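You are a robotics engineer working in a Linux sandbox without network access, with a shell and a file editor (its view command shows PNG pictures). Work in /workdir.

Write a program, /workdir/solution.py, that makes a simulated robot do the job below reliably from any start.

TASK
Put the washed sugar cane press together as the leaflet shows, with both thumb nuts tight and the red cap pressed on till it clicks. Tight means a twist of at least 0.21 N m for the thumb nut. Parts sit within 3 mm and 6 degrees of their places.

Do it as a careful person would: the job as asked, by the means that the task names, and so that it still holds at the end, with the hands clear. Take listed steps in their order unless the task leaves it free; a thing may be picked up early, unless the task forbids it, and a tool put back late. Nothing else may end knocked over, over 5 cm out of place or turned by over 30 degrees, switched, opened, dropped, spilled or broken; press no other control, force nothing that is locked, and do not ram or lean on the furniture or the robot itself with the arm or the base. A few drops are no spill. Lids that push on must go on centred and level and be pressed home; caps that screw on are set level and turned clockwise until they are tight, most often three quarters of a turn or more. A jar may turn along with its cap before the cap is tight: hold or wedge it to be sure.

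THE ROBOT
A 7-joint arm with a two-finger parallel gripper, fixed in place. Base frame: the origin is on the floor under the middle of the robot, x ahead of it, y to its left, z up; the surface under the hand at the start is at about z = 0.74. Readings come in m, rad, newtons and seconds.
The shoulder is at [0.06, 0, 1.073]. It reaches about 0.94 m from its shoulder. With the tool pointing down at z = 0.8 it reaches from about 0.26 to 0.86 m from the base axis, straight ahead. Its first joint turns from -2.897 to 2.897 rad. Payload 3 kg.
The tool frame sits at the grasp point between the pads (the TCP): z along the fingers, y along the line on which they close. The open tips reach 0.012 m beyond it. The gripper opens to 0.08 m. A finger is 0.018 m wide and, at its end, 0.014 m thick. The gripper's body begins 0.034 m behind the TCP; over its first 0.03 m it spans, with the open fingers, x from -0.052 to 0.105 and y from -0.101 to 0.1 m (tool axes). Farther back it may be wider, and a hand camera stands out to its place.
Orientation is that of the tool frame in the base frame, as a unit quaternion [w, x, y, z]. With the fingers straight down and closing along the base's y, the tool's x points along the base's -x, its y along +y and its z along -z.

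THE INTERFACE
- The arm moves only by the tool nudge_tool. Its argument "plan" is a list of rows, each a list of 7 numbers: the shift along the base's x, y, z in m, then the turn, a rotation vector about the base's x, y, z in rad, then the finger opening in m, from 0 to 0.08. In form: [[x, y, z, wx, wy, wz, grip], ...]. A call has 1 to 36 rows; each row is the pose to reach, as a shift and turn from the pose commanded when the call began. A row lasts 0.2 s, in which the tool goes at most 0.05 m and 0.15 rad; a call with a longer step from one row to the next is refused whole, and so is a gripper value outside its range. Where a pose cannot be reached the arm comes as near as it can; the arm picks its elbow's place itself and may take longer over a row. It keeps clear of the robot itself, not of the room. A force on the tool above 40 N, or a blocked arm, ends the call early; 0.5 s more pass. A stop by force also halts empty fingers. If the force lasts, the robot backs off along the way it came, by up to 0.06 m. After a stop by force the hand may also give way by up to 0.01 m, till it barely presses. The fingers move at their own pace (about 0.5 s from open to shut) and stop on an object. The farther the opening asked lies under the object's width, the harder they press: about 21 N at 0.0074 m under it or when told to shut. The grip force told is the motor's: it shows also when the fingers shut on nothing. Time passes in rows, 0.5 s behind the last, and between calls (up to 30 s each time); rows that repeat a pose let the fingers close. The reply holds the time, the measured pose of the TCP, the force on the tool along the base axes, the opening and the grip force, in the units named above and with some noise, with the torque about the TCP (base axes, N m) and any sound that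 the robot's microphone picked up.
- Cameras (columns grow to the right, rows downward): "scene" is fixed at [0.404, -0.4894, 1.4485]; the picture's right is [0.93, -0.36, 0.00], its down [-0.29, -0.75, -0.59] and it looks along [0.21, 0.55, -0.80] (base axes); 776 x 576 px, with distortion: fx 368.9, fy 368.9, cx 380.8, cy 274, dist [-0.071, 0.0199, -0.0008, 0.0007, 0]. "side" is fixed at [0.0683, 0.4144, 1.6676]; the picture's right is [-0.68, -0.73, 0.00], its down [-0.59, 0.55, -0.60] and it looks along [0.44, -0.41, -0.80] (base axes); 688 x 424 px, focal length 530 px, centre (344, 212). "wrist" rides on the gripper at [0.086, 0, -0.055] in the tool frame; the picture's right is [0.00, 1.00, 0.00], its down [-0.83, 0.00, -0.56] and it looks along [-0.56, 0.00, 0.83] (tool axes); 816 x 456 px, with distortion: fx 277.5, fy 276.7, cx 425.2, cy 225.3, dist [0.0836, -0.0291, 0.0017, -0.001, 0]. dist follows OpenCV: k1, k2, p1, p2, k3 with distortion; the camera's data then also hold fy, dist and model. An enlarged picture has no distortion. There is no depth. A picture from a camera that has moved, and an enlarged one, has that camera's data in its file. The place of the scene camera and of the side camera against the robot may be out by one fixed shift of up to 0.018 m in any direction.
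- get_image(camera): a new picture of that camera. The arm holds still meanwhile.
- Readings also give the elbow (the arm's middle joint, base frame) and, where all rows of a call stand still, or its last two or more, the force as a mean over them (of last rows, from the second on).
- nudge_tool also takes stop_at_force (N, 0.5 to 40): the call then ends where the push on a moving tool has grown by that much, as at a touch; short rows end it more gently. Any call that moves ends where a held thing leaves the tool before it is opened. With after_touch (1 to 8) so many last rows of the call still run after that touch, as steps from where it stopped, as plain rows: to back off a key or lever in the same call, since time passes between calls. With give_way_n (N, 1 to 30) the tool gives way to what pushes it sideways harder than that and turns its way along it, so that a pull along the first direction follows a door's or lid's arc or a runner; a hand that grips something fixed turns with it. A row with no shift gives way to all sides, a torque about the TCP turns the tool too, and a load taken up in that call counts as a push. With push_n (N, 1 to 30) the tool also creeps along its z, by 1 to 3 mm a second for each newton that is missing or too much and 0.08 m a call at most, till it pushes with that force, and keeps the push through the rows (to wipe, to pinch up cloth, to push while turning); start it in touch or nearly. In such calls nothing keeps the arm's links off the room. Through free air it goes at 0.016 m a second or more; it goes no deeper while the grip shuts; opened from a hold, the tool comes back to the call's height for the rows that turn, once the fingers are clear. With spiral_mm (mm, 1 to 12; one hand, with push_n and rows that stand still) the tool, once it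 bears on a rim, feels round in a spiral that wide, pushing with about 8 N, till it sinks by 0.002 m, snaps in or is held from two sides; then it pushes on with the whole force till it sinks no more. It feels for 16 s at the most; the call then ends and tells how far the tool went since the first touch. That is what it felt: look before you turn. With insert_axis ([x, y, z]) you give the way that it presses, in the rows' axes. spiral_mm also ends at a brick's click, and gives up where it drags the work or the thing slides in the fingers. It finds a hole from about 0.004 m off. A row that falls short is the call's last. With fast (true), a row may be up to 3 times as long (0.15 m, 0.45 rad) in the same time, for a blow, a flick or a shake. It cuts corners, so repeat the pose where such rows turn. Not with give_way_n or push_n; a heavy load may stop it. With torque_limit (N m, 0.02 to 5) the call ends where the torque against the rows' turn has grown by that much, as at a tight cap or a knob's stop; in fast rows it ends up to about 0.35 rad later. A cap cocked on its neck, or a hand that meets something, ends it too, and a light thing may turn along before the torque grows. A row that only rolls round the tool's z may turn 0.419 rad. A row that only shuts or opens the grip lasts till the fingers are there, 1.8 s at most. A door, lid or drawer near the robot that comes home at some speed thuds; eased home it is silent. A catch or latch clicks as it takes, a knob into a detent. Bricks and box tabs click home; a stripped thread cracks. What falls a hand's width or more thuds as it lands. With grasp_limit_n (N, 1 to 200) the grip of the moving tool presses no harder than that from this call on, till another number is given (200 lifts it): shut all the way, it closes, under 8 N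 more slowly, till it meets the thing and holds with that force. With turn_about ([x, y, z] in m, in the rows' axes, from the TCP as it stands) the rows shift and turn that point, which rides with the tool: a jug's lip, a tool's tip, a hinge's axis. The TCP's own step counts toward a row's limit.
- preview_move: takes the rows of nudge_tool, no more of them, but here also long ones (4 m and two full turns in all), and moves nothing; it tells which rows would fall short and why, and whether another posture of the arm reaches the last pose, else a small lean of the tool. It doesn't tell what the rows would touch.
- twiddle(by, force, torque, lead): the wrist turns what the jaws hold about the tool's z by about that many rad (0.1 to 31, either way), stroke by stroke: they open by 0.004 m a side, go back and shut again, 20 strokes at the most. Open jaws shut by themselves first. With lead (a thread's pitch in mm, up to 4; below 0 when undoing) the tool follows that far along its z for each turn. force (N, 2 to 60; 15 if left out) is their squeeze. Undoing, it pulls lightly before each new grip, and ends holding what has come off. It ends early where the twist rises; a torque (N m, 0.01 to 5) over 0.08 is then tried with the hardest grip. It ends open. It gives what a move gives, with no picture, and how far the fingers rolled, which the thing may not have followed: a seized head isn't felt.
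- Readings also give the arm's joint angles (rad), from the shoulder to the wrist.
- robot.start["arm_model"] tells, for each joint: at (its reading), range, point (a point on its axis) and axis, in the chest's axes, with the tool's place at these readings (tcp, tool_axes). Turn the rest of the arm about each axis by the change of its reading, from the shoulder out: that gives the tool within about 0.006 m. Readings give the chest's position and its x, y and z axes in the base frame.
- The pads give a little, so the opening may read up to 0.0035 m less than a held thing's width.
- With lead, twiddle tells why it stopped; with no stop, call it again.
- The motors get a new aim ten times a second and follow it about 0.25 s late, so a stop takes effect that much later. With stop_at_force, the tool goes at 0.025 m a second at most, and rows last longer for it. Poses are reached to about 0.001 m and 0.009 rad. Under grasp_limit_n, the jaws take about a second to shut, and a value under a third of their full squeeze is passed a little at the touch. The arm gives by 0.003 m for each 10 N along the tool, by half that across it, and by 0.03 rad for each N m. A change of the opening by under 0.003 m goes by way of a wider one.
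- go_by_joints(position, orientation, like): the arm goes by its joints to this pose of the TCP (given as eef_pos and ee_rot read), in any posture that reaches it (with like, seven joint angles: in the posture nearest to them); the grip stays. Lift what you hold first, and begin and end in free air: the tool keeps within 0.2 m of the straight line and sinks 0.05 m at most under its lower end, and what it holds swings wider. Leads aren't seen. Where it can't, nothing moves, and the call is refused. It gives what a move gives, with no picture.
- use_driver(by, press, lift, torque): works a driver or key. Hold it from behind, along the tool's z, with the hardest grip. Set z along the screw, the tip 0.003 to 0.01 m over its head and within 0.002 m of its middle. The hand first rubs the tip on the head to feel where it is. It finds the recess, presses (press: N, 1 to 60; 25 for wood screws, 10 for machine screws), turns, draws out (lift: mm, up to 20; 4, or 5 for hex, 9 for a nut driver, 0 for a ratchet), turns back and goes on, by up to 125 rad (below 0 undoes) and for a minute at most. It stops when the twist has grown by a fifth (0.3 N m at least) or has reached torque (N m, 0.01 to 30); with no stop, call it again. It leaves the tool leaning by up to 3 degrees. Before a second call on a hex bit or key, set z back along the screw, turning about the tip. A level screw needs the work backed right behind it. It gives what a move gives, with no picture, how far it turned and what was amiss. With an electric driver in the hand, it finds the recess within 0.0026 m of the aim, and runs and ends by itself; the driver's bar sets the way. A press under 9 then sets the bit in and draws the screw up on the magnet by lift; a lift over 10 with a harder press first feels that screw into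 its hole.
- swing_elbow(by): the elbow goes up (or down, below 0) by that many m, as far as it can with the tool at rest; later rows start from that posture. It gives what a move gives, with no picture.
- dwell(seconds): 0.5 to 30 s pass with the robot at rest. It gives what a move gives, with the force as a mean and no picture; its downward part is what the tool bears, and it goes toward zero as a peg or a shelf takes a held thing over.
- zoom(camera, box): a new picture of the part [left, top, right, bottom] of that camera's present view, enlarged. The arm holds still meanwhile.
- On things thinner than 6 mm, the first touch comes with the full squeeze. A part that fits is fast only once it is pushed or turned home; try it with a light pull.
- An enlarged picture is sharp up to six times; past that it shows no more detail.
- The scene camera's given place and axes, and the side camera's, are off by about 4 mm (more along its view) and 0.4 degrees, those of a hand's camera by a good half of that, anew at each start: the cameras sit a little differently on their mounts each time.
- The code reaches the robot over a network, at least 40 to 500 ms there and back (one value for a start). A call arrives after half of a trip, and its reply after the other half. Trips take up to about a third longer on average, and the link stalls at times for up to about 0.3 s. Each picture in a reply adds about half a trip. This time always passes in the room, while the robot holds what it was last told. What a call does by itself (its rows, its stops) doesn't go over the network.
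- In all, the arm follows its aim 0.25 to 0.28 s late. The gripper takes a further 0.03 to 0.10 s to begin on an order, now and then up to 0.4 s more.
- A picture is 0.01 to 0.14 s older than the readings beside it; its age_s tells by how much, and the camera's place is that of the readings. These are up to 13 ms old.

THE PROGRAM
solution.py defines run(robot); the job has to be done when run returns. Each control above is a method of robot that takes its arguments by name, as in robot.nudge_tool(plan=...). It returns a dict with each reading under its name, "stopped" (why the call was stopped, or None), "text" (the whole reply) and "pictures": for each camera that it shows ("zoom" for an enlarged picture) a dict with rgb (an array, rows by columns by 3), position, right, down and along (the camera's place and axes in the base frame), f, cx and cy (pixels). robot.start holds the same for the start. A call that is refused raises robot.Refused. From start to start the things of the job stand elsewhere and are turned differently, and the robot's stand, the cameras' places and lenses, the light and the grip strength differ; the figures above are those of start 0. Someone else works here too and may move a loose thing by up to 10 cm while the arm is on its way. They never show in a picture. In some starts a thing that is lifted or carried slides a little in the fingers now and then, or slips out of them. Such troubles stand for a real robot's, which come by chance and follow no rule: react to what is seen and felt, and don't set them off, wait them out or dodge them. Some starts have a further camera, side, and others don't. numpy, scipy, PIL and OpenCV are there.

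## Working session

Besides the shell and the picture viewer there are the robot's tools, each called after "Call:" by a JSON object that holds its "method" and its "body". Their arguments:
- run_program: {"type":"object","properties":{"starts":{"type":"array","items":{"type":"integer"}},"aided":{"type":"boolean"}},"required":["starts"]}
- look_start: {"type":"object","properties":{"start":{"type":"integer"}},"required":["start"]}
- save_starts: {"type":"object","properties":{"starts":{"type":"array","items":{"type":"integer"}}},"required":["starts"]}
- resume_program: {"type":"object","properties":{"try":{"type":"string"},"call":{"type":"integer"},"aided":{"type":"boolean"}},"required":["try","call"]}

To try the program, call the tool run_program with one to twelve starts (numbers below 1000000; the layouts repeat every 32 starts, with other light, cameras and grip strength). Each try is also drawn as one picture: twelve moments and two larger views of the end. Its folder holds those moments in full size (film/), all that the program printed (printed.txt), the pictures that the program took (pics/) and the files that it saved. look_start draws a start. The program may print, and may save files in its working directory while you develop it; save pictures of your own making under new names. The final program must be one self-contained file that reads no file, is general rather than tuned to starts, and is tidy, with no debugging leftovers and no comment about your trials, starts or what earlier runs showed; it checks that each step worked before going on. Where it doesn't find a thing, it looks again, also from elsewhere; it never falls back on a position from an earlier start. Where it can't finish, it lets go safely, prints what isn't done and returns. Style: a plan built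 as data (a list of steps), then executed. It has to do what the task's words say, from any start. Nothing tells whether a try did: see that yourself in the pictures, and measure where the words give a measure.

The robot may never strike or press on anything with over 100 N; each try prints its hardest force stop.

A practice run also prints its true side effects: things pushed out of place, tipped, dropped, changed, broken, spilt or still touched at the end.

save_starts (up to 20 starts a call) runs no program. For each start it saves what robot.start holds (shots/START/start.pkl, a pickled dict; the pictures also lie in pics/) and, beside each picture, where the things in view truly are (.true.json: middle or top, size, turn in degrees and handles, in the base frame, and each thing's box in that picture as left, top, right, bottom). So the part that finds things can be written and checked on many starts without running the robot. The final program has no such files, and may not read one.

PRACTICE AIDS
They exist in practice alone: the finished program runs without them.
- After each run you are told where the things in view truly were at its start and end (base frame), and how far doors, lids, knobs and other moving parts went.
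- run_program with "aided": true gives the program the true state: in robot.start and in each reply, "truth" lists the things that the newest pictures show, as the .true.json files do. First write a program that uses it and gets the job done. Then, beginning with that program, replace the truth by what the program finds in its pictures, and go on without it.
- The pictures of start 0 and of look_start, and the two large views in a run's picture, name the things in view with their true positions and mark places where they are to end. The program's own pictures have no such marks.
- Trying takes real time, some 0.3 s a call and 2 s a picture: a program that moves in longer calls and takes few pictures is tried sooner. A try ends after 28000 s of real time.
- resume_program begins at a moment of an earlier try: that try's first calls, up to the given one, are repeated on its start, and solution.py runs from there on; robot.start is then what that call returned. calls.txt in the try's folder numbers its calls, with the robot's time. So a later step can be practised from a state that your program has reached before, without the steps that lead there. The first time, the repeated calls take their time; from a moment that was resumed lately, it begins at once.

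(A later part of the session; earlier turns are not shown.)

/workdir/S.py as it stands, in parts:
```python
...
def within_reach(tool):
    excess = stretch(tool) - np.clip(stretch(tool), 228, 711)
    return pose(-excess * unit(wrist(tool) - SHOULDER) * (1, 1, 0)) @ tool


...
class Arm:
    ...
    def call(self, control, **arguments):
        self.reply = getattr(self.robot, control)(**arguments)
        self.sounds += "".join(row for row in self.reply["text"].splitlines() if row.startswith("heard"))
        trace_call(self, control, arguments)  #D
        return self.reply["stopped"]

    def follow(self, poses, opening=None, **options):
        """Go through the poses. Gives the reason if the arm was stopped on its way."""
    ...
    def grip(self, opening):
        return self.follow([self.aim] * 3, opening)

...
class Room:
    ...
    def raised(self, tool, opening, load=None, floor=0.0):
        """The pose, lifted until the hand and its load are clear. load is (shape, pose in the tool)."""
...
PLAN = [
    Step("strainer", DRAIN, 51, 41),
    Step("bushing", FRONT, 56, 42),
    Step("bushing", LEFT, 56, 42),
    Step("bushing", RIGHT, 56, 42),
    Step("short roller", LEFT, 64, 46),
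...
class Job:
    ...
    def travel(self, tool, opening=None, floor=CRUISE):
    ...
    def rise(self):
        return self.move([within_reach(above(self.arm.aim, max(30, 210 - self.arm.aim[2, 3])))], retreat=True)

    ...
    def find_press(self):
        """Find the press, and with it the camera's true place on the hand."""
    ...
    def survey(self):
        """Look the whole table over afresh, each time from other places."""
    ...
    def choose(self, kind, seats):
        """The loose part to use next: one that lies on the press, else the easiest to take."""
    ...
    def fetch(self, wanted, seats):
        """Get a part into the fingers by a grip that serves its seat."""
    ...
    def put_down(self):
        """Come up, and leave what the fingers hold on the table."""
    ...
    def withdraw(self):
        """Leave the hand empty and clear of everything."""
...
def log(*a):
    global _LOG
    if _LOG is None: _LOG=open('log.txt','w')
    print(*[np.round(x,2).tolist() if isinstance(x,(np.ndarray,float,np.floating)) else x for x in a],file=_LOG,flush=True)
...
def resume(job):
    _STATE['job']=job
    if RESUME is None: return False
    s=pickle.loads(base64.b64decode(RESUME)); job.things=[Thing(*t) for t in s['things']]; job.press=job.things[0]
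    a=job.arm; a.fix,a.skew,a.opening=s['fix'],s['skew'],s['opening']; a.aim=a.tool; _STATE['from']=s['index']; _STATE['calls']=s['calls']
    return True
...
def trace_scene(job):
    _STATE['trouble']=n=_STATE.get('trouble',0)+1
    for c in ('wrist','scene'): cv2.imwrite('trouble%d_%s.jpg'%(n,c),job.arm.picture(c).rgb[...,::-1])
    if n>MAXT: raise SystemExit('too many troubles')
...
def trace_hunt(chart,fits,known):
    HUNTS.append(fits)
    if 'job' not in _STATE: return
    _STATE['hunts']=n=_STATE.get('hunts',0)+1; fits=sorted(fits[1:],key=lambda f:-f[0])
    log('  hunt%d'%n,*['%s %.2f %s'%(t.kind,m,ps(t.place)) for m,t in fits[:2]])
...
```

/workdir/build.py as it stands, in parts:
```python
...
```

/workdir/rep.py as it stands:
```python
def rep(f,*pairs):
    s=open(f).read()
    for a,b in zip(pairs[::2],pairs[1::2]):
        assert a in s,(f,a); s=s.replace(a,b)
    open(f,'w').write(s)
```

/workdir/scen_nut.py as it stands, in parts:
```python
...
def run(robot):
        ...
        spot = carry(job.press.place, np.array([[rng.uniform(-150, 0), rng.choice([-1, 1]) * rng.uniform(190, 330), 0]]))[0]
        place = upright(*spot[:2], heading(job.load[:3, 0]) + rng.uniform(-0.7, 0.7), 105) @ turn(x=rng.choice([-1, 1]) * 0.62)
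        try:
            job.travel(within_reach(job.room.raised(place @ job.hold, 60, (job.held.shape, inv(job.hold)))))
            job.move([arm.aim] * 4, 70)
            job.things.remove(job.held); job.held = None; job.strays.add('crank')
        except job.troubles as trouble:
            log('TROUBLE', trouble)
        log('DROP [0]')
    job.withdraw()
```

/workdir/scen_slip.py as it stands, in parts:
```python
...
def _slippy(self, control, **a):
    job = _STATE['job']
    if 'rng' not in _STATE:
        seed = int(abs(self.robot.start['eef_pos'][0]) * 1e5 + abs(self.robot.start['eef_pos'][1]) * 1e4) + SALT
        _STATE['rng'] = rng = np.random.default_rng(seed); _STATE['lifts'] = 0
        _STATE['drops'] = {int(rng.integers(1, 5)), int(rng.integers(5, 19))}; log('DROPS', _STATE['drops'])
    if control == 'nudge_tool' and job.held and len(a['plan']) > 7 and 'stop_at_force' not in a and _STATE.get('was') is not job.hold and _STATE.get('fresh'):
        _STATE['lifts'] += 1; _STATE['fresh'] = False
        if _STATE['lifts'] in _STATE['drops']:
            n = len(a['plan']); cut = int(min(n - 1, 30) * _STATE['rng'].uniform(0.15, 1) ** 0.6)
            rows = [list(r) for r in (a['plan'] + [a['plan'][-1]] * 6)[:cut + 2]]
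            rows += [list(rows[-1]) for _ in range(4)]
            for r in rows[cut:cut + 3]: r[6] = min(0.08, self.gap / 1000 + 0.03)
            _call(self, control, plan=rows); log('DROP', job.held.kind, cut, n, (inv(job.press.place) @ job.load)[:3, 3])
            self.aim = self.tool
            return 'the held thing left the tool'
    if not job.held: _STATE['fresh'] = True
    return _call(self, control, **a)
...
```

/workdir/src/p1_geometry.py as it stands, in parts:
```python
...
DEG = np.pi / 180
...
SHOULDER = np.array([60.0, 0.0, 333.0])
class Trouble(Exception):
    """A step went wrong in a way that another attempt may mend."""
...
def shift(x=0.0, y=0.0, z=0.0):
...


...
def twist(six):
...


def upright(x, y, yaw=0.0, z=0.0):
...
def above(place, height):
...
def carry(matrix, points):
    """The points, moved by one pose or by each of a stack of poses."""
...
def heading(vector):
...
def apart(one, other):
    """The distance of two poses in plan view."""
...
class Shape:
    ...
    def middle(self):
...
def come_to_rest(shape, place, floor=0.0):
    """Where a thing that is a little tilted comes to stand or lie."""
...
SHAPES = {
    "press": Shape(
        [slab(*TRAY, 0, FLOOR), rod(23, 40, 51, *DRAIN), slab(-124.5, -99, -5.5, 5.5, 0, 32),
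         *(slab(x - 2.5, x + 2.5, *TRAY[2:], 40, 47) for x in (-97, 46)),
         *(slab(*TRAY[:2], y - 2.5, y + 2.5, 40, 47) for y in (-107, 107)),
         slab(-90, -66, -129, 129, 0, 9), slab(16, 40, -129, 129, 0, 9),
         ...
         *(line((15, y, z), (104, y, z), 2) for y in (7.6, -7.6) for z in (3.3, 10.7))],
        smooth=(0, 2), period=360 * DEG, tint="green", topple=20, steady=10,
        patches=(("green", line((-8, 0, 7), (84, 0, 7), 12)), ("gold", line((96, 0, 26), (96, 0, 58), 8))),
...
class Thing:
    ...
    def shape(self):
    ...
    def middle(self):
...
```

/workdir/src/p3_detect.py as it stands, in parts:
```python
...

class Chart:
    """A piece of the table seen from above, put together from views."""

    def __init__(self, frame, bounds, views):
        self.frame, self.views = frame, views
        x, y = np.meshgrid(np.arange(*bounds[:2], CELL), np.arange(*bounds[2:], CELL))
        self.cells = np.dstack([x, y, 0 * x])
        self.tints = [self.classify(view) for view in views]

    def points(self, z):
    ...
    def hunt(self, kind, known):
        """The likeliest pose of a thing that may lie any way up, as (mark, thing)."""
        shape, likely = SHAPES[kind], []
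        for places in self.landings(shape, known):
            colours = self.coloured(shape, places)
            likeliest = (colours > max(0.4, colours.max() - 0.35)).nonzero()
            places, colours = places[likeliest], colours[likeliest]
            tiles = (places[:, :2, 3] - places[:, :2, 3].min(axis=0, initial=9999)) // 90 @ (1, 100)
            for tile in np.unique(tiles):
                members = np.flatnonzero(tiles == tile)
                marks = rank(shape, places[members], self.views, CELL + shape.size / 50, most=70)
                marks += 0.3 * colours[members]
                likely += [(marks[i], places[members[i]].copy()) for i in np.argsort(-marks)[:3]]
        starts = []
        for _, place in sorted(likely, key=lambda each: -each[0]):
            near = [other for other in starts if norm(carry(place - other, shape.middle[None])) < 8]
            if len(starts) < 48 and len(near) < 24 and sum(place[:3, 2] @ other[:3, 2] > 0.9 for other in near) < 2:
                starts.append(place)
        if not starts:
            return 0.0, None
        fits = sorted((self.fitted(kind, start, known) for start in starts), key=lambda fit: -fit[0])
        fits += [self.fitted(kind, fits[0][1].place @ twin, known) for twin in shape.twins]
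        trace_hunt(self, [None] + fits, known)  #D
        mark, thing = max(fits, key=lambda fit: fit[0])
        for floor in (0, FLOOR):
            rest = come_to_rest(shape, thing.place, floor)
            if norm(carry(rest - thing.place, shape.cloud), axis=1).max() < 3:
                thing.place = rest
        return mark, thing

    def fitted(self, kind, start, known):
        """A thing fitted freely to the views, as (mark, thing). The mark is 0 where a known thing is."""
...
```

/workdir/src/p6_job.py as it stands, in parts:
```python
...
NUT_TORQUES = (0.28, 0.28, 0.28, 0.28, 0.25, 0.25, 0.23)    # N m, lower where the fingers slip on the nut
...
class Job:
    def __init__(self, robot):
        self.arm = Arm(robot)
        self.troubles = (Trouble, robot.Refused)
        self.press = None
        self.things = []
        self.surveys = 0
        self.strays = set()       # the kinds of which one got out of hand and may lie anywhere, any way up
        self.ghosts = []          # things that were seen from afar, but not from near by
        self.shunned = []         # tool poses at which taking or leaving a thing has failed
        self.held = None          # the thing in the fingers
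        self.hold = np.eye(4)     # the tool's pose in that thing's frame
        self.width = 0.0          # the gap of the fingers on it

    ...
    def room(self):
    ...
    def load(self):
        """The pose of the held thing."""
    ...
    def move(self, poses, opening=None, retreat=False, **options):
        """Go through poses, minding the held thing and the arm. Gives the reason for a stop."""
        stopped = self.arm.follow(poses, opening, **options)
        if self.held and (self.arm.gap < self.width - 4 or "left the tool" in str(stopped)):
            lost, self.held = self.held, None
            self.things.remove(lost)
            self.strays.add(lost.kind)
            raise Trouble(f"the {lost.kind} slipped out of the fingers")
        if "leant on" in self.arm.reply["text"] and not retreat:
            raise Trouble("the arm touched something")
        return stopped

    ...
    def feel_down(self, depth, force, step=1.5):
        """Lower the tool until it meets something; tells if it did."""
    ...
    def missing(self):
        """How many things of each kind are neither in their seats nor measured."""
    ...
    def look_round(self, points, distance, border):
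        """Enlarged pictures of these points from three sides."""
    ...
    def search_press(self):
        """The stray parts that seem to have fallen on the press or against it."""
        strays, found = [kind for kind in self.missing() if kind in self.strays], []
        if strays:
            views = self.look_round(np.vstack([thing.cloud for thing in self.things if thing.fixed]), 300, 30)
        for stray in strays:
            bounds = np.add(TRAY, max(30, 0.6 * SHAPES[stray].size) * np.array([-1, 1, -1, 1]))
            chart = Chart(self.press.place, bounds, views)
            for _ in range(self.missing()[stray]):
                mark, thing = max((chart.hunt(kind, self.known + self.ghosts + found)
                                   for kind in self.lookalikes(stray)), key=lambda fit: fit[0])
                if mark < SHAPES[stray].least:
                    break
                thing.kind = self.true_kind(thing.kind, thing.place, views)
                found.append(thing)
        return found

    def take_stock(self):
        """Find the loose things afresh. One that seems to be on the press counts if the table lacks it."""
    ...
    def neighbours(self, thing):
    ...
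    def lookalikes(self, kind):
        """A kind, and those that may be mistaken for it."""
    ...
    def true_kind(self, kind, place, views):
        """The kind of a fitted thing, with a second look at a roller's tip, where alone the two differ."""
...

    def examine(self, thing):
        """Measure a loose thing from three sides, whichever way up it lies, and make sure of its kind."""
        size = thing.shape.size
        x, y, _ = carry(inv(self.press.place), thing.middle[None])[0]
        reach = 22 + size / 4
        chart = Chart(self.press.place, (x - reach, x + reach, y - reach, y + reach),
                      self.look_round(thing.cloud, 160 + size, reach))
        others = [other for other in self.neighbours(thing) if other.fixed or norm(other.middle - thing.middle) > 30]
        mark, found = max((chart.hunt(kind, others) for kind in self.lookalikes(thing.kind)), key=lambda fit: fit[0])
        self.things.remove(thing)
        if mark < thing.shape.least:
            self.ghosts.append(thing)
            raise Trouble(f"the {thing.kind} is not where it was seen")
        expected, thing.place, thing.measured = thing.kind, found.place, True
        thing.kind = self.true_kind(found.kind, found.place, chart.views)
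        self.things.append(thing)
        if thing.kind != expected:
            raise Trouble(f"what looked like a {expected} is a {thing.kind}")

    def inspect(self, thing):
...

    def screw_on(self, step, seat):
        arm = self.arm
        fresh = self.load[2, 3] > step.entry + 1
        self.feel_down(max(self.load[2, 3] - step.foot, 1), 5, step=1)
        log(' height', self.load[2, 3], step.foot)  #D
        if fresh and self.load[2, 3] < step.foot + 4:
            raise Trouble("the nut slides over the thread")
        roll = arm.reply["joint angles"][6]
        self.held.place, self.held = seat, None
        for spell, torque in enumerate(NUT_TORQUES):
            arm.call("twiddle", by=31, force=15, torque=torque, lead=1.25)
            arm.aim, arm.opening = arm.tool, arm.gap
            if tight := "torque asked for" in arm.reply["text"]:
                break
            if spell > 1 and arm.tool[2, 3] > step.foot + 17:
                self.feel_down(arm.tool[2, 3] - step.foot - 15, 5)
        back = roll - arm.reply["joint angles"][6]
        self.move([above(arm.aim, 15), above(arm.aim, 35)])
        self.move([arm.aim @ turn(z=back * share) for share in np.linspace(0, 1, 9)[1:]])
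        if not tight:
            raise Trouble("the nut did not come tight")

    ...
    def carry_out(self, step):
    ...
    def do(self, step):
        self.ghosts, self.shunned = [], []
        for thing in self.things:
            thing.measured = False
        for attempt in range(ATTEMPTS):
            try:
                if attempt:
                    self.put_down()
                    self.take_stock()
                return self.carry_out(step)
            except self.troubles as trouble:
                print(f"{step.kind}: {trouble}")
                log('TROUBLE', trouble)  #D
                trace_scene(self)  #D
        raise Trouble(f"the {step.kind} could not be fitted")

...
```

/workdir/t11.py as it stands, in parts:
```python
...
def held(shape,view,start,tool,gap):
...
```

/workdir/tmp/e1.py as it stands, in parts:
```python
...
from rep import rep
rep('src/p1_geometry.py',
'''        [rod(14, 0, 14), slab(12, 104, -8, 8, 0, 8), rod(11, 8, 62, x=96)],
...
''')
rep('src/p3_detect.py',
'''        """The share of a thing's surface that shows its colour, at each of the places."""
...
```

View /workdir/tmp/a.png

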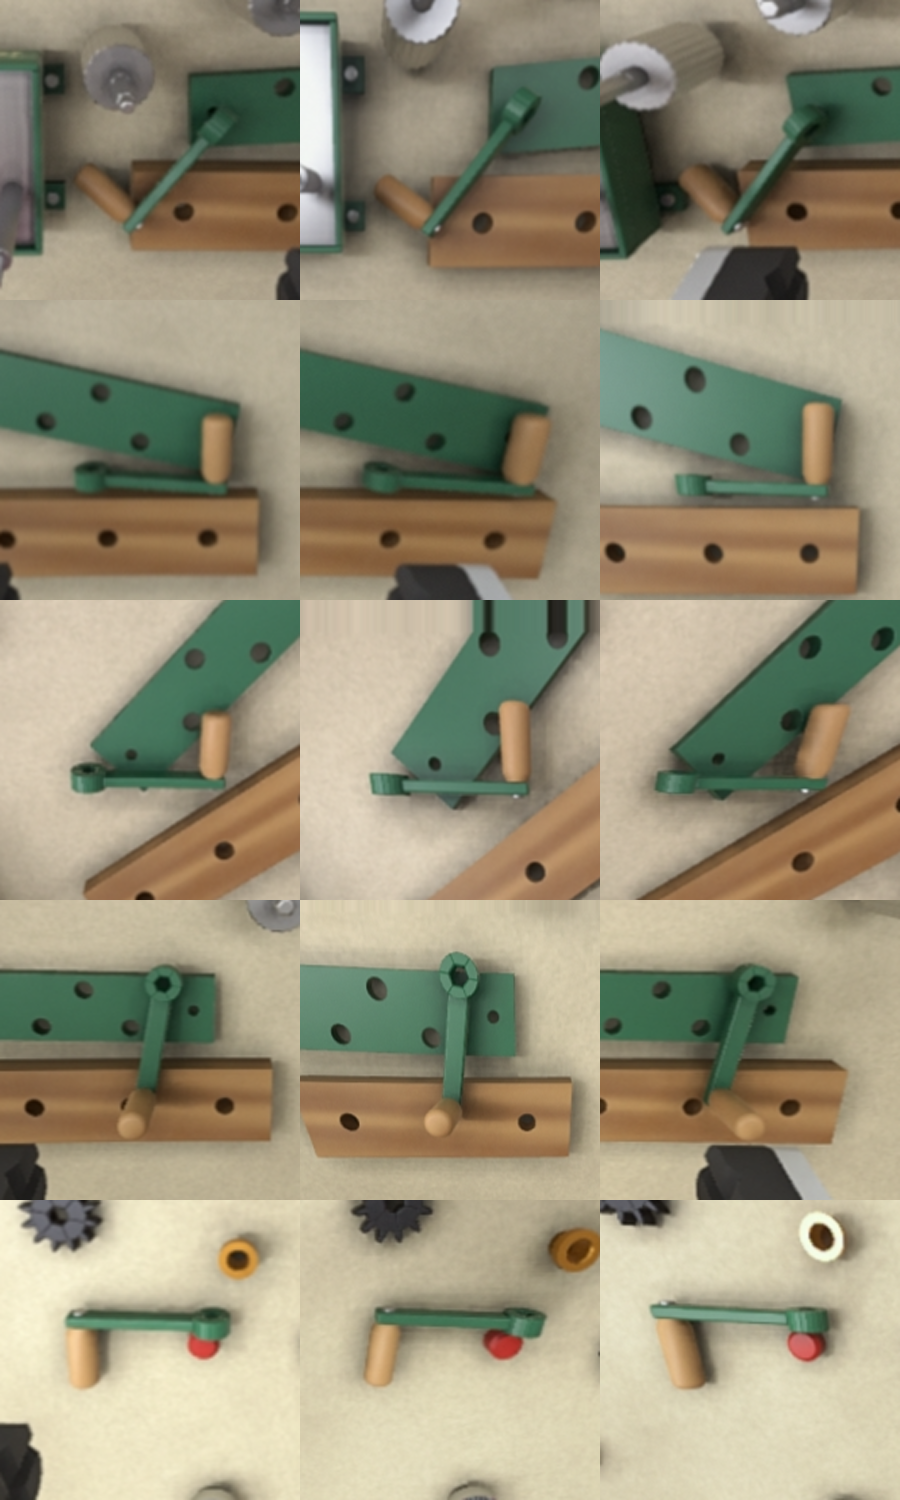

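View /workdir/tmp/b.png

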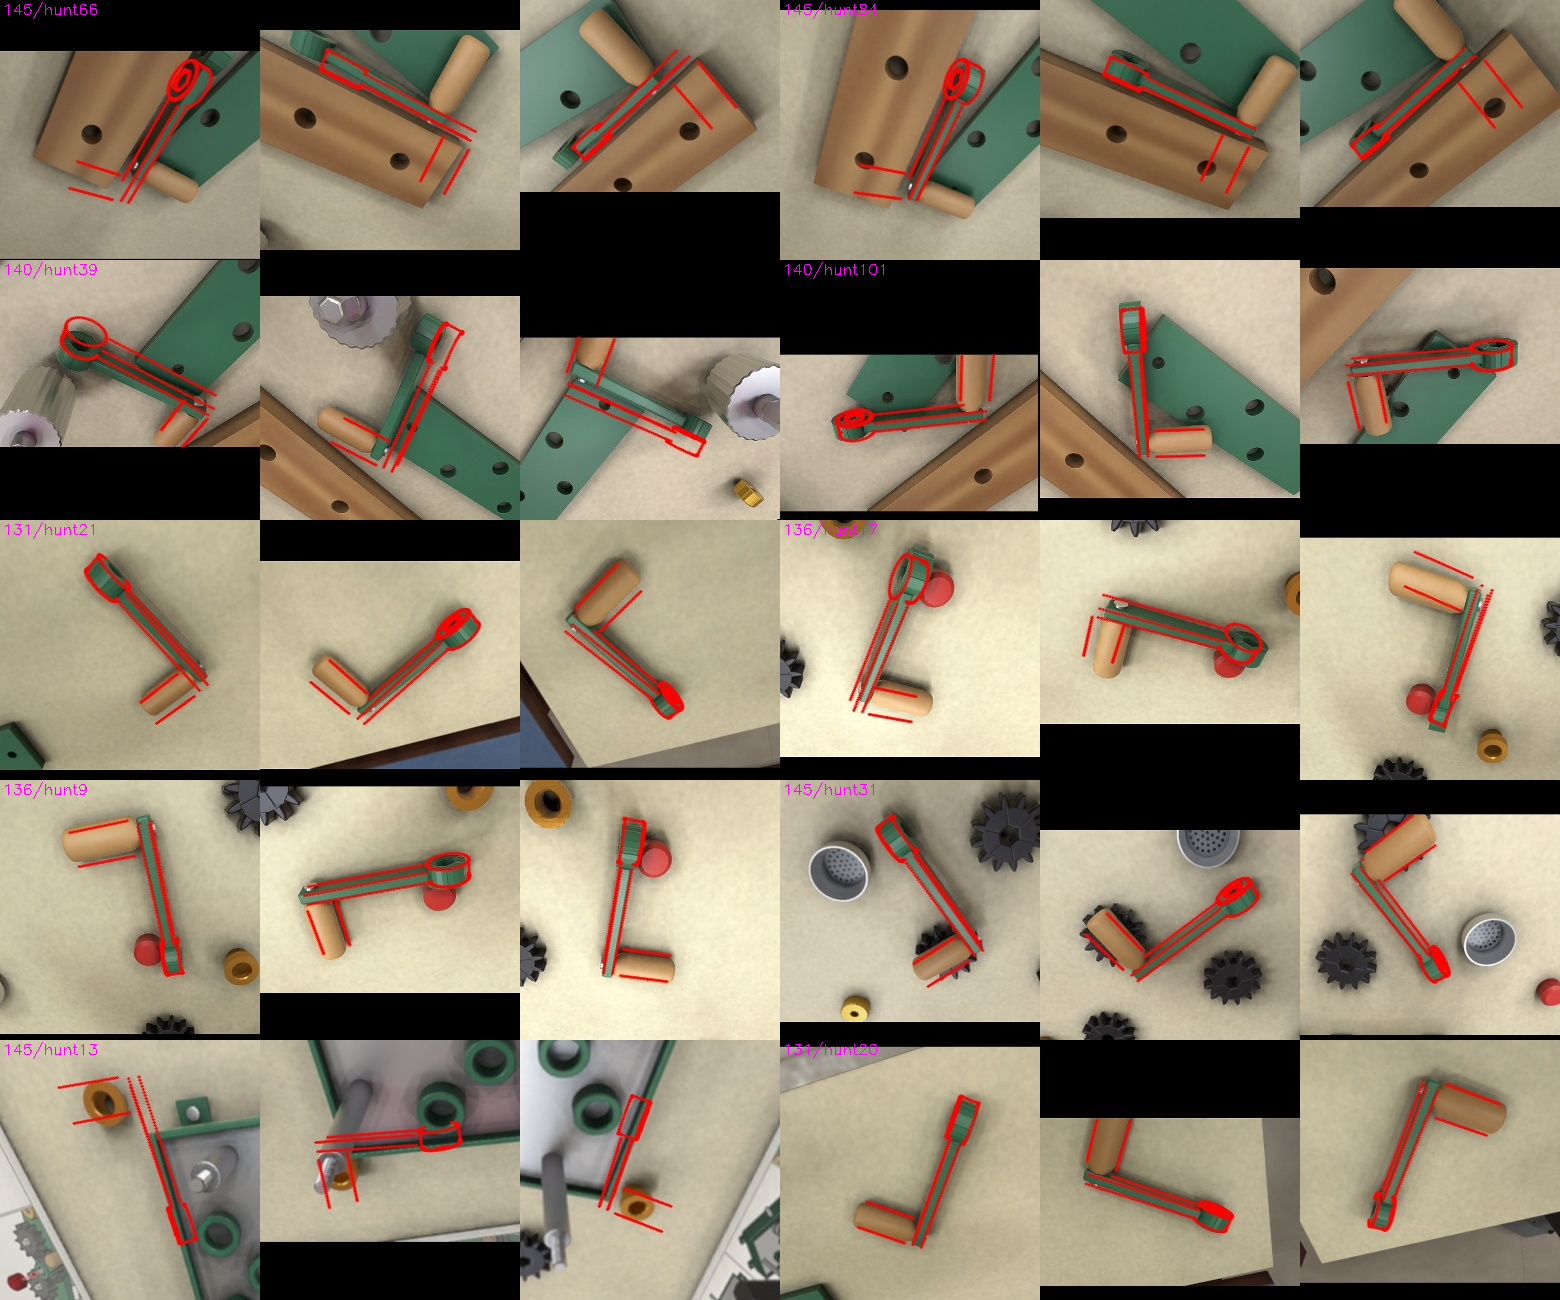

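```bash
cd /workdir; cat > tmp/e2.py <<'EOF'
import sys; sys.path.insert(0,'.')
from rep import rep
rep('src/p3_detect.py',
'''        fits = sorted((self.fitted(kind, start, known) for start in starts), key=lambda fit: -fit[0])
        fits += [self.fitted(kind, fits[0][1].place @ twin, known) for twin in shape.twins]
        trace_hunt(self, [None] + fits, known)  #D
        mark, thing = max(fits, key=lambda fit: fit[0])
''','''        fits = [self.fitted(kind, start, known) for start in starts]
        for changes in (shape.twins, *[jolts(shape)] * 3 * (not shape.round)):
            best = max(fits, key=lambda fit: fit[0])[1].place
            fits += [self.fitted(kind, best @ change, known) for change in changes]
        trace_hunt(self, [None] + fits, known)  #D
        mark, thing = max(fits, key=lambda fit: fit[0])
''',
'''class Chart:
''','''def jolts(shape):
    """Small changes of pose that shake a fit out of a false rest."""
    steps = np.diag([6, 4, 4, 10 * DEG, 4 * DEG, 4 * DEG])
    return [shift(*shape.middle) @ twist(step) @ shift(*-shape.middle) for step in (*steps, *-steps)]


class Chart:
''')
rep('src/p6_job.py',
'''    def screw_on(self, step, seat):
        arm = self.arm
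        fresh = self.load[2, 3] > step.entry + 1
        self.feel_down(max(self.load[2, 3] - step.foot, 1), 5, step=1)
        log(' height', self.load[2, 3], step.foot)  #D
        if fresh and self.load[2, 3] < step.foot + 4:
            raise Trouble("the nut slides over the thread")
        roll = arm.reply["joint angles"][6]
        self.held.place, self.held = seat, None
        for spell, torque in enumerate(NUT_TORQUES):
            arm.call("twiddle", by=31, force=15, torque=torque, lead=1.25)
            arm.aim, arm.opening = arm.tool, arm.gap
            if tight := "torque asked for" in arm.reply["text"]:
                break
''','''    def start_nut(self, step):
        """Lower the held nut until the tip of the stud is in its bore."""
        fresh = self.load[2, 3] > step.entry + 1
        self.feel_down(max(self.load[2, 3] - step.foot, 1), 5, step=1)
        for _ in range(2):
            if self.load[2, 3] > step.entry - 1.2:
                self.move([self.arm.aim] * 3, push_n=6, spiral_mm=3)
        log(' height', self.load[2, 3], step.foot)  #D
        if self.load[2, 3] > step.entry + 0.2:
            raise Trouble("the nut does not go on its stud")
        if fresh and self.load[2, 3] < step.foot + 4:
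            raise Trouble("the nut slides over the thread")

    def screw_on(self, step, seat):
        self.start_nut(step)
        arm, nut = self.arm, self.held
        roll = arm.reply["joint angles"][6]
        nut.place, self.held = seat, None
        for spell, torque in enumerate(NUT_TORQUES):
            arm.call("twiddle", by=31, force=15, torque=torque, lead=1.25)
            arm.aim, arm.opening = arm.tool, arm.gap
            if arm.gap < self.width - 4:
                if arm.gap > 3:
                    self.held, self.width, arm.opening = nut, arm.gap, 0.0
                raise Trouble("the nut came off its stud")
            if tight := "torque asked for" in arm.reply["text"]:
                break
''',
'''            lost, self.held = self.held, None
            self.things.remove(lost)
''','''            lost, lost.place, self.held = self.held, come_to_rest(self.held.shape, self.load), None
            self.things.remove(lost)
            self.falls.append(lost)
''',
'''        self.ghosts = []          # things that were seen from afar, but not from near by
''','''        self.falls = []           # things that slipped, each set on the table under where it did
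        self.ghosts = []          # things that were seen from afar, but not from near by
''',
'''    def examine(self, thing):
        """Measure a loose thing from three sides, whichever way up it lies, and make sure of its kind."""
        size = thing.shape.size
        x, y, _ = carry(inv(self.press.place), thing.middle[None])[0]
        reach = 22 + size / 4
        chart = Chart(self.press.place, (x - reach, x + reach, y - reach, y + reach),
                      self.look_round(thing.cloud, 160 + size, reach))
        others = [other for other in self.neighbours(thing) if other.fixed or norm(other.middle - thing.middle) > 30]
        mark, found = max((chart.hunt(kind, others) for kind in self.lookalikes(thing.kind)), key=lambda fit: fit[0])
        self.things.remove(thing)
        if mark < thing.shape.least:
            self.ghosts.append(thing)
            raise Trouble(f"the {thing.kind} is not where it was seen")
        expected, thing.place, thing.measured = thing.kind, found.place, True
        thing.kind = self.true_kind(found.kind, found.place, chart.views)
        self.things.append(thing)
        if thing.kind != expected:
            raise Trouble(f"what looked like a {expected} is a {thing.kind}")
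''','''    def spot(self, chart, kind, others):
        """Such a part, or one that looks like it, where a chart shows it best; None if it shows none."""
        mark, thing = max((chart.hunt(each, others) for each in self.lookalikes(kind)), key=lambda fit: fit[0])
        if mark < SHAPES[kind].least:
            return None
        return Thing(self.true_kind(thing.kind, thing.place, chart.views), thing.place)

    def chart_round(self, thing, reach):
        """A chart of the table within reach of a thing's middle, from three sides."""
        x, y, _ = carry(inv(self.press.place), thing.middle[None])[0]
        return Chart(self.press.place, (x - reach, x + reach, y - reach, y + reach),
                     self.look_round(thing.cloud, 138 + reach + 0.75 * thing.shape.size, reach))

    def examine(self, thing):
        """Measure a loose thing from three sides, whichever way up it lies, and make sure of its kind."""
        others = [other for other in self.neighbours(thing) if other.fixed or norm(other.middle - thing.middle) > 30]
        found = self.spot(self.chart_round(thing, 22 + thing.shape.size / 4), thing.kind, others)
        if not found:
            self.things.remove(thing)
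            self.ghosts.append(thing)
            raise Trouble(f"the {thing.kind} is not where it was seen")
        expected, thing.kind, thing.place, thing.measured = thing.kind, found.kind, found.place, True
        if thing.kind != expected:
            raise Trouble(f"what looked like a {expected} is a {thing.kind}")

    def search_falls(self, kind):
        """If the table lacks such a part, look where one slipped: it may have come to lie on something."""
        falls = [fall for fall in self.falls if fall.kind == kind]
        for thing in self.room.loose if falls else ():
            if thing.kind == kind and not thing.measured:
                with suppress(Trouble):
                    self.examine(thing)
        for fall in reversed(falls):
            if kind in self.missing() and (found := self.spot(self.chart_round(fall, 90), kind, self.things)):
                found.measured = True
                self.things.append(found)
''',
'''            for _ in range(self.missing()[stray]):
                mark, thing = max((chart.hunt(kind, self.known + self.ghosts + found)
                                   for kind in self.lookalikes(stray)), key=lambda fit: fit[0])
                if mark < SHAPES[stray].least:
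                    break
                thing.kind = self.true_kind(thing.kind, thing.place, views)
                found.append(thing)
''','''            for _ in range(self.missing()[stray]):
                if not (thing := self.spot(chart, stray, self.known + self.ghosts + found)):
                    break
                found.append(thing)
''',
'''                    self.take_stock()
                return self.carry_out(step)
''','''                    self.take_stock()
                if attempt > 1:
                    self.search_falls(step.kind)
                return self.carry_out(step)
''')
EOF
python3 tmp/e2.py; python3 build.py lib; export OMP_NUM_THREADS=1 OPENBLAS_NUM_THREADS=1; R=runs/025_start
(timeout 500 python3 tmp/c3.py tmp/a.png ${R}145/hunt{66,84,31,43}.pkl ${R}140/hunt{39,101,8,49,72}.pkl > tmp/o1.txt 2>&1 &  timeout 500 python3 tmp/c3.py tmp/b.png ${R}131/hunt{21,20,9,78}.pkl ${R}136/hunt{17,9}.pkl runs/018_start79/hunt1.pkl runs/024_start154/hunt2.pkl ${R}154/hunt6.pkl > tmp/o2.txt 2>&1; wait); cat tmp/o1.txt tmp/o2.txt
```

```text
025_start145/hunt66.pkl near 0.37 (637.8 245.4 17.2 yaw 91.3 tilt 76.5) -> 0.37 (637.9 245.0 16.9 yaw 90.4 tilt 73.9) t24
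025_start145/hunt84.pkl near 0.44 (636.6 221.6 13.9 yaw 89.5 tilt 67.9) -> 0.45 (636.1 221.4 13.5 yaw 89.4 tilt 70.1) t28
025_start145/hunt31.pkl near 0.45 (597.8 -287.9 14.8 yaw -54.2 tilt 83.8) -> 0.66 (598.0 -286.2 14.0 yaw -54.2 tilt 90.0) t22
025_start145/hunt43.pkl near 0.53 (468.3 -392.9 13.6 yaw 13.7 tilt 91.5) -> 0.66 (468.7 -392.9 13.2 yaw 12.2 tilt 92.3) t20
025_start140/hunt39.pkl near 0.26 (197.7 464.3 20.8 yaw 79.1 tilt 102.1) -> 0.32 (197.6 464.1 20.7 yaw 77.1 tilt 101.9) t24
025_start140/hunt101.pkl near 0.38 (245.2 516.7 20.8 yaw 108.3 tilt 84.7) -> 0.61 (246.7 512.6 19.5 yaw 108.4 tilt 86.3) t25
025_start140/hunt8.pkl near 0.49 (574.7 104.3 16.1 yaw 165.0 tilt 87.4) -> 0.58 (575.4 103.8 16.3 yaw 166.4 tilt 90.0) t20
025_start140/hunt49.pkl near 0.49 (211.1 461.9 17.0 yaw 79.4 tilt 96.8) -> 0.60 (210.9 462.2 17.1 yaw 79.4 tilt 102.7) t26
025_start140/hunt72.pkl near 0.41 (235.1 508.7 20.4 yaw 109.2 tilt 83.8) -> 0.54 (233.6 508.2 21.0 yaw 108.6 tilt 93.5) t25
025_start131/hunt21.pkl near 0.41 (51.1 583.7 13.9 yaw 70.2 tilt 91.2) -> 0.64 (51.2 583.9 14.0 yaw 70.8 tilt 90.0) t15
025_start131/hunt20.pkl near 0.53 (16.9 595.8 13.5 yaw 10.6 tilt 95.0) -> 0.60 (18.5 595.4 14.0 yaw 10.4 tilt 90.0) t15
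025_start131/hunt9.pkl near 0.57 (48.3 584.4 13.1 yaw -1.5 tilt 91.7) -> 0.66 (49.4 584.3 14.0 yaw -1.5 tilt 90.0) t15
025_start131/hunt78.pkl near 0.58 (258.3 478.8 16.8 yaw -8.6 tilt 92.0) -> 0.65 (257.1 479.1 17.2 yaw -8.7 tilt 93.2) t23
025_start136/hunt17.pkl near 0.33 (607.9 -388.9 12.5 yaw -119.7 tilt 100.7) -> 0.67 (611.8 -385.0 14.2 yaw -117.8 tilt 90.0) t21
025_start136/hunt9.pkl near 0.53 (613.3 -382.3 10.5 yaw -117.6 tilt 90.9) -> 0.65 (612.3 -385.6 15.6 yaw -117.5 tilt 90.0) t21
018_start79/hunt1.pkl press 0.73 (593.8 -69.4 149.9 yaw -142.6 tilt 3.5) -> 0.78 (594.5 -69.1 148.7 yaw -142.8 tilt 4.3) t82
024_start154/hunt2.pkl near 0.45 (334.1 385.9 15.7 yaw 100.7 tilt 106.1) -> 0.63 (299.4 461.0 14.6 yaw -78.5 tilt 90.0) t18
025_start154/hunt6.pkl press 0.37 (517.8 486.6 66.3 yaw 138.7 tilt 114.6) -> 0.40 (528.4 477.0 63.5 yaw 135.9 tilt 112.6) t49
```

```bash
cd /workdir; python3 - <<'EOF'
from rep import rep
rep('src/p1_geometry.py','tint="green", topple=20, steady=10,','tint="green", least=0.5, topple=20, steady=10,')
EOF
cat > scen_holder.py <<'EOF'
Job.search_press = lambda self: []
def _get(job, step, first=0):
    seats = [job.press.place @ upright(*step.at, (step.phase + yaw) * DEG, step.foot) for yaw in np.arange(0, 360, step.every)]
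    job.ghosts, job.shunned = [], []
    for attempt in range(first, 5):
        try:
            if attempt: job.put_down(); job.take_stock()
            if attempt > 1: job.search_falls(step.kind)
            thing = job.choose(step.kind, seats)
            if first: thing = min((t for t in job.room.loose if t.kind == step.kind), key=lambda t: apart(t.place, job.falls[-1].place))
            job.fetch(thing, seats); return seats
        except job.troubles as trouble:
            log('TROUBLE', trouble); trace_scene(job)
    raise Trouble('no ' + step.kind)
def run(robot):
    job = Job(robot); resume(job); arm = job.arm
    rng = np.random.default_rng(int(abs(robot.start['eef_pos'][0]) * 1e5))
    job.find_press(); job.survey()
    for n in (int(rng.choice([10, 13])), int(rng.choice([14, 0, 8]))):
        step = PLAN[n]
        try:
            log('STEP', n, step.kind); _get(job, step); job.rise()
            holder = next(t for t in job.things if t.kind == 'holder')
            ends = [carry(holder.place, np.array([[8.0, y, 0]]))[0] for y in (45, -45)]
            spot = min(ends, key=lambda p: norm(p - SHOULDER))
            place = upright(*spot[:2], heading(job.load[:3, 0]), 44)
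            job.travel(within_reach(job.room.raised(place @ job.hold, 60, (job.held.shape, inv(job.hold)))))
            arm.follow([arm.aim] * 4, 70); arm.follow([above(arm.aim, 60)]); arm.grip(0)
            with suppress(Trouble): job.move([arm.aim])
            log('DROP [0]'); _get(job, step, 2); log('GOT', step.kind); job.put_down()
        except job.troubles as trouble:
            log('TROUBLE', trouble)
    job.withdraw()
EOF
python3 build.py dev MAXT=12 scen_holder.py
```

```text
(no output)
```

Call:
{"method": "run_program", "body": {"starts": [154,145,131,136], "aided": true}}

```text
start 154: the program ran to its end; ended at 535 s after 173 calls; force stops 0; side effects: none; picture: runs/026_start154/film.png
truly, at the start (base frame, m): juice strainer middle [0.705, 0.265, 0.751], turned 9.0 degrees; bronze bushing middle [0.582, 0.109, 0.751], turned -147.0 degrees; bronze bushing middle [0.418, 0.308, 0.751], turned 46.0 degrees; bronze bushing middle [0.607, 0.041, 0.751], turned 55.0 degrees; short roller middle [0.654, 0.446, 0.793], turned 10.0 degrees; short roller middle [0.23, 0.497, 0.793], turned 168.0 degrees; long roller middle [0.333, 0.462, 0.802], turned 178.0 degrees; top plate middle [0.245, 0.609, 0.746], turned 138.0 degrees; gear middle [0.569, 0.487, 0.747], turned 160.0 degrees; gear middle [0.817, 0.087, 0.747], turned 100.0 degrees; gear middle [0.631, 0.23, 0.747], turned 37.0 degrees; crank middle [0.287, 0.363, 0.771], turned -53.0 degrees; thumb nut middle [0.731, 0.176, 0.746], turned 99.0 degrees; thumb nut middle [0.601, 0.319, 0.746], turned -114.0 degrees; crank cap middle [0.521, 0.155, 0.748], turned -71.0 degrees; roller holder middle [0.325, 0.651, 0.75], turned -45.0 degrees
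truly, at the end (base frame, m): juice strainer middle [0.086, 0.637, 0.751], turned 64.0 degrees; bronze bushing middle [0.582, 0.109, 0.751], turned -147.0 degrees; bronze bushing middle [0.418, 0.308, 0.751], turned 46.0 degrees; bronze bushing middle [0.607, 0.041, 0.751], turned 55.0 degrees; short roller middle [0.654, 0.446, 0.793], turned 10.0 degrees; short roller middle [0.23, 0.497, 0.793], turned 168.0 degrees; long roller middle [0.333, 0.462, 0.802], turned 178.0 degrees; top plate middle [0.245, 0.609, 0.746], turned 138.0 degrees; gear middle [0.438, 0.197, 0.747], turned -145.0 degrees; gear middle [0.817, 0.087, 0.747], turned 100.0 degrees; gear middle [0.142, 0.552, 0.747], turned 14.0 degrees; crank middle [0.287, 0.363, 0.771], turned -53.0 degrees; thumb nut middle [0.731, 0.176, 0.746], turned 99.0 degrees; thumb nut middle [0.642, 0.319, 0.746], turned -114.0 degrees; crank cap middle [0.521, 0.155, 0.748], turned -71.0 degrees; roller holder middle [0.325, 0.651, 0.75], turned -45.0 degrees

start 145: the program ran to its end; ended at 544 s after 181 calls; force stops 0; side effects: none; picture: runs/026_start145/film.png
truly, at the start (base frame, m): juice strainer middle [0.548, -0.316, 0.751], turned 6.0 degrees; bronze bushing middle [0.759, -0.494, 0.751], turned 70.0 degrees; bronze bushing middle [0.744, -0.201, 0.751], turned 164.0 degrees; bronze bushing middle [0.459, -0.09, 0.751], turned 12.0 degrees; short roller middle [0.478, -0.021, 0.793], turned 108.0 degrees; short roller middle [0.457, 0.17, 0.793], turned -63.0 degrees; long roller middle [0.844, 0.207, 0.802], turned 118.0 degrees; top plate middle [0.586, 0.226, 0.746], turned -103.0 degrees; gear middle [0.532, -0.14, 0.747], turned 9.0 degrees; gear middle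 [0.74, -0.417, 0.747], turned -110.0 degrees; gear middle [0.627, -0.395, 0.747], turned -38.0 degrees; crank middle [0.45, 0.307, 0.771], turned -3.0 degrees; thumb nut middle [0.537, -0.466, 0.746], turned 97.0 degrees; thumb nut middle [0.45, -0.166, 0.746], turned -32.0 degrees; crank cap middle [0.475, -0.258, 0.748], turned -68.0 degrees
truly, at the end (base frame, m): juice strainer middle [0.548, -0.316, 0.751], turned 6.0 degrees; bronze bushing middle [0.759, -0.494, 0.751], turned 70.0 degrees; bronze bushing middle [0.744, -0.201, 0.751], turned 164.0 degrees; bronze bushing middle [0.459, -0.09, 0.751], turned 12.0 degrees; short roller middle [0.478, -0.021, 0.793], turned 108.0 degrees; short roller middle [0.457, 0.17, 0.793], turned -63.0 degrees; long roller middle [0.844, 0.207, 0.802], turned 118.0 degrees; top plate middle [0.586, 0.226, 0.746], turned -103.0 degrees; gear middle [0.613, 0.414, 0.747], turned -35.0 degrees; gear middle [0.74, -0.417, 0.747], turned -110.0 degrees; gear middle [0.627, -0.395, 0.747], turned -38.0 degrees; crank middle [0.45, 0.307, 0.771], turned -3.0 degrees; thumb nut middle [0.537, -0.466, 0.746], turned 97.0 degrees; thumb nut middle [0.45, -0.166, 0.746], turned -32.0 degrees; crank cap middle [0.751, 0.07, 0.748], turned 151.0 degrees; roller holder middle [0.69, 0.23, 0.75], turned -90.0 degrees

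start 131: the program ran to its end; ended at 457 s after 150 calls; force stops 0; side effects: none; picture: runs/026_start131/film.png
truly, at the start (base frame, m): juice strainer middle [0.726, 0.096, 0.751], turned -155.0 degrees; bronze bushing middle [0.677, -0.012, 0.751], turned -166.0 degrees; bronze bushing middle [0.784, 0.335, 0.751], turned 22.0 degrees; bronze bushing middle [0.701, 0.314, 0.751], turned 44.0 degrees; short roller middle [0.381, 0.302, 0.793], turned -103.0 degrees; short roller middle [0.481, 0.689, 0.793], turned -166.0 degrees; long roller middle [0.232, 0.392, 0.802], turned -164.0 degrees; top plate middle [0.316, 0.502, 0.746], turned -42.0 degrees; gear middle [0.82, 0.202, 0.747], turned -105.0 degrees; gear middle [0.647, 0.16, 0.747], turned 34.0 degrees; gear middle [0.516, 0.526, 0.747], turned -170.0 degrees; crank middle [0.242, 0.472, 0.771], turned -45.0 degrees; thumb nut middle [0.549, 0.116, 0.746], turned 48.0 degrees; thumb nut middle [0.447, 0.243, 0.746], turned 93.0 degrees; crank cap middle [0.618, 0.067, 0.748], turned -107.0 degrees; roller holder middle [0.36, 0.615, 0.75], turned -45.0 degrees
truly, at the end (base frame, m): juice strainer middle [0.19, 0.642, 0.751], turned -156.0 degrees; bronze bushing middle [0.677, -0.012, 0.751], turned -166.0 degrees; bronze bushing middle [0.784, 0.335, 0.751], turned 22.0 degrees; bronze bushing middle [0.701, 0.314, 0.751], turned 44.0 degrees; short roller middle [0.381, 0.302, 0.793], turned -103.0 degrees; short roller middle [0.481, 0.689, 0.793], turned -166.0 degrees; long roller middle [0.232, 0.392, 0.802], turned -164.0 degrees; top plate middle [0.316, 0.502, 0.746], turned -42.0 degrees; gear middle [0.82, 0.202, 0.747], turned -105.0 degrees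; gear middle [0.647, 0.16, 0.747], turned 34.0 degrees; gear middle [0.516, 0.526, 0.747], turned -170.0 degrees; crank middle [0.101, 0.573, 0.771], turned -60.0 degrees; thumb nut middle [0.549, 0.116, 0.746], turned 48.0 degrees; thumb nut middle [0.447, 0.243, 0.746], turned 93.0 degrees; crank cap middle [0.618, 0.067, 0.748], turned -107.0 degrees; roller holder middle [0.36, 0.615, 0.75], turned -45.0 degrees

start 136: the program ran to its end; ended at 546 s after 182 calls; force stops 0; side effects: none; picture: runs/026_start136/film.png
truly, at the start (base frame, m): juice strainer middle [0.773, -0.465, 0.751], turned 169.0 degrees; bronze bushing middle [0.467, -0.158, 0.751], turned 103.0 degrees; bronze bushing middle [0.579, -0.346, 0.751], turned -162.0 degrees; bronze bushing middle [0.484, -0.328, 0.751], turned 143.0 degrees; short roller middle [0.772, 0.01, 0.793], turned 52.0 degrees; short roller middle [0.82, 0.15, 0.793], turned -122.0 degrees; long roller middle [0.427, 0.178, 0.802], turned -53.0 degrees; top plate middle [0.556, 0.244, 0.746], turned -78.0 degrees; gear middle [0.682, -0.311, 0.747], turned 15.0 degrees; gear middle [0.498, -0.444, 0.747], turned -99.0 degrees; gear middle [0.756, -0.114, 0.747], turned -7.0 degrees; crank middle [0.489, -0.073, 0.771], turned -174.0 degrees; thumb nut middle [0.607, -0.271, 0.746], turned 144.0 degrees; thumb nut middle [0.628, -0.625, 0.746], turned -4.0 degrees; crank cap middle [0.516, -0.136, 0.748], turned -124.0 degrees
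truly, at the end (base frame, m): juice strainer middle [0.773, -0.465, 0.751], turned 169.0 degrees; bronze bushing middle [0.467, -0.158, 0.751], turned 103.0 degrees; bronze bushing middle [0.579, -0.346, 0.751], turned -162.0 degrees; bronze bushing middle [0.484, -0.328, 0.751], turned 143.0 degrees; short roller middle [0.772, 0.01, 0.793], turned 52.0 degrees; short roller middle [0.82, 0.15, 0.793], turned -122.0 degrees; long roller middle [0.427, 0.178, 0.802], turned -53.0 degrees; top plate middle [0.556, 0.244, 0.746], turned -78.0 degrees; gear middle [0.591, 0.078, 0.747], turned -45.0 degrees; gear middle [0.498, -0.444, 0.747], turned -99.0 degrees; gear middle [0.67, -0.339, 0.747], turned -25.0 degrees; crank middle [0.465, 0.012, 0.771], turned -95.0 degrees; thumb nut middle [0.607, -0.271, 0.746], turned 144.0 degrees; thumb nut middle [0.628, -0.625, 0.746], turned -4.0 degrees; crank cap middle [0.653, 0.363, 0.748], turned -142.0 degrees; roller holder middle [0.69, 0.18, 0.75], turned -90.0 degrees
```

```bash
cd /workdir; for s in 154 145 131 136; do echo "== $s"; grep -E "^TROUBLE|^GOT|^STEP|^DROP|hunt[0-9]+ |LEANT|leant" runs/026_start$s/log.txt | sed -E 's/^(  hunt[0-9]+ [^)]*\)).*/\1/' | cut -c1-120; done
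```

```text
== 154
STEP 10 gear
DROP [0]
  hunt1 gear 0.65 (817.4 88.6 0.5 yaw 69.6 tilt 0.4)
  hunt2 gear 0.65 (438.4 198.2 0.6 yaw 65.0 tilt 1.1)
  hunt3 gear 0.65 (364.1 623.6 22.0 yaw 66.7 tilt 0.8)
GOT gear
STEP 0 strainer
DROP [0]
  hunt4 strainer 0.81 (364.7 624.9 21.2 yaw 44.9 tilt 0.3)
GOT strainer
== 145
STEP 10 gear
TROUBLE the gear slipped out of the fingers
  hunt1 gear 0.65 (655.6 -296.1 1.2 yaw 45.5 tilt 0.4)
DROP [0]
  hunt2 gear 0.66 (627.6 -394.2 1.2 yaw 51.8 tilt 1.0)
  hunt3 gear 0.63 (740.3 -416.2 1.1 yaw 39.7 tilt 0.1)
  hunt4 gear 0.62 (700.0 185.0 22.0 yaw 45.8 tilt 0.5)
GOT gear
STEP 14 cap
DROP [0]
  hunt5 cap 0.80 (696.6 183.8 21.4 yaw 0.2 tilt 0.9)
GOT cap
== 131
STEP 13 crank
DROP [0]
  hunt1 crank 0.76 (416.1 572.6 42.7 yaw -50.3 tilt 25.4)
GOT crank
STEP 0 strainer
DROP [0]
  hunt2 strainer 0.05 (363.9 318.7 83.8 yaw 45.6 tilt 82.7)
  hunt3 strainer 0.80 (397.4 589.9 21.5 yaw 45.3 tilt 0.5)
GOT strainer
== 136
STEP 10 gear
DROP [0]
  hunt1 gear 0.66 (498.9 -444.9 0.6 yaw 50.7 tilt 0.7)
  hunt2 gear 0.69 (755.9 -115.2 0.6 yaw 22.9 tilt 1.5)
  hunt3 gear 0.64 (698.7 135.1 21.5 yaw 45.4 tilt 0.6)
GOT gear
STEP 14 cap
DROP [0]
  hunt4 cap 0.85 (698.6 134.4 21.0 yaw -0.2 tilt 0.3)
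GOT cap
```

```bash
cd /workdir; python3 - <<'EOF'
from rep import rep
rep('src/p6_job.py','''        if self.load[2, 3] > step.entry + 0.2:
            raise Trouble("the nut does not go on its stud")
        if fresh and self.load[2, 3] < step.foot + 4:
            raise Trouble("the nut slides over the thread")
''','''        if fresh and not step.foot + 4 < self.load[2, 3] < step.entry - 0.4:
            raise Trouble("the nut does not take to the thread")
''')
rep('scen_slip.py','{int(rng.integers(1, 5)), int(rng.integers(5, 19))}','{int(rng.integers(1, 10)), int(rng.integers(10, 18))}')
EOF
python3 build.py final; python3 -m pyflakes solution.py 2>&1 | head; awk 'length>120' solution.py | head -3; wc -l solution.py; cp solution.py tmp/final_s10a.py; cp -r src src_bak_s10b; python3 build.py dev SALT=5 MAXT=10 scen_slip.py
```

```text
python3.13: No module named pyflakes
1968 solution.py
```

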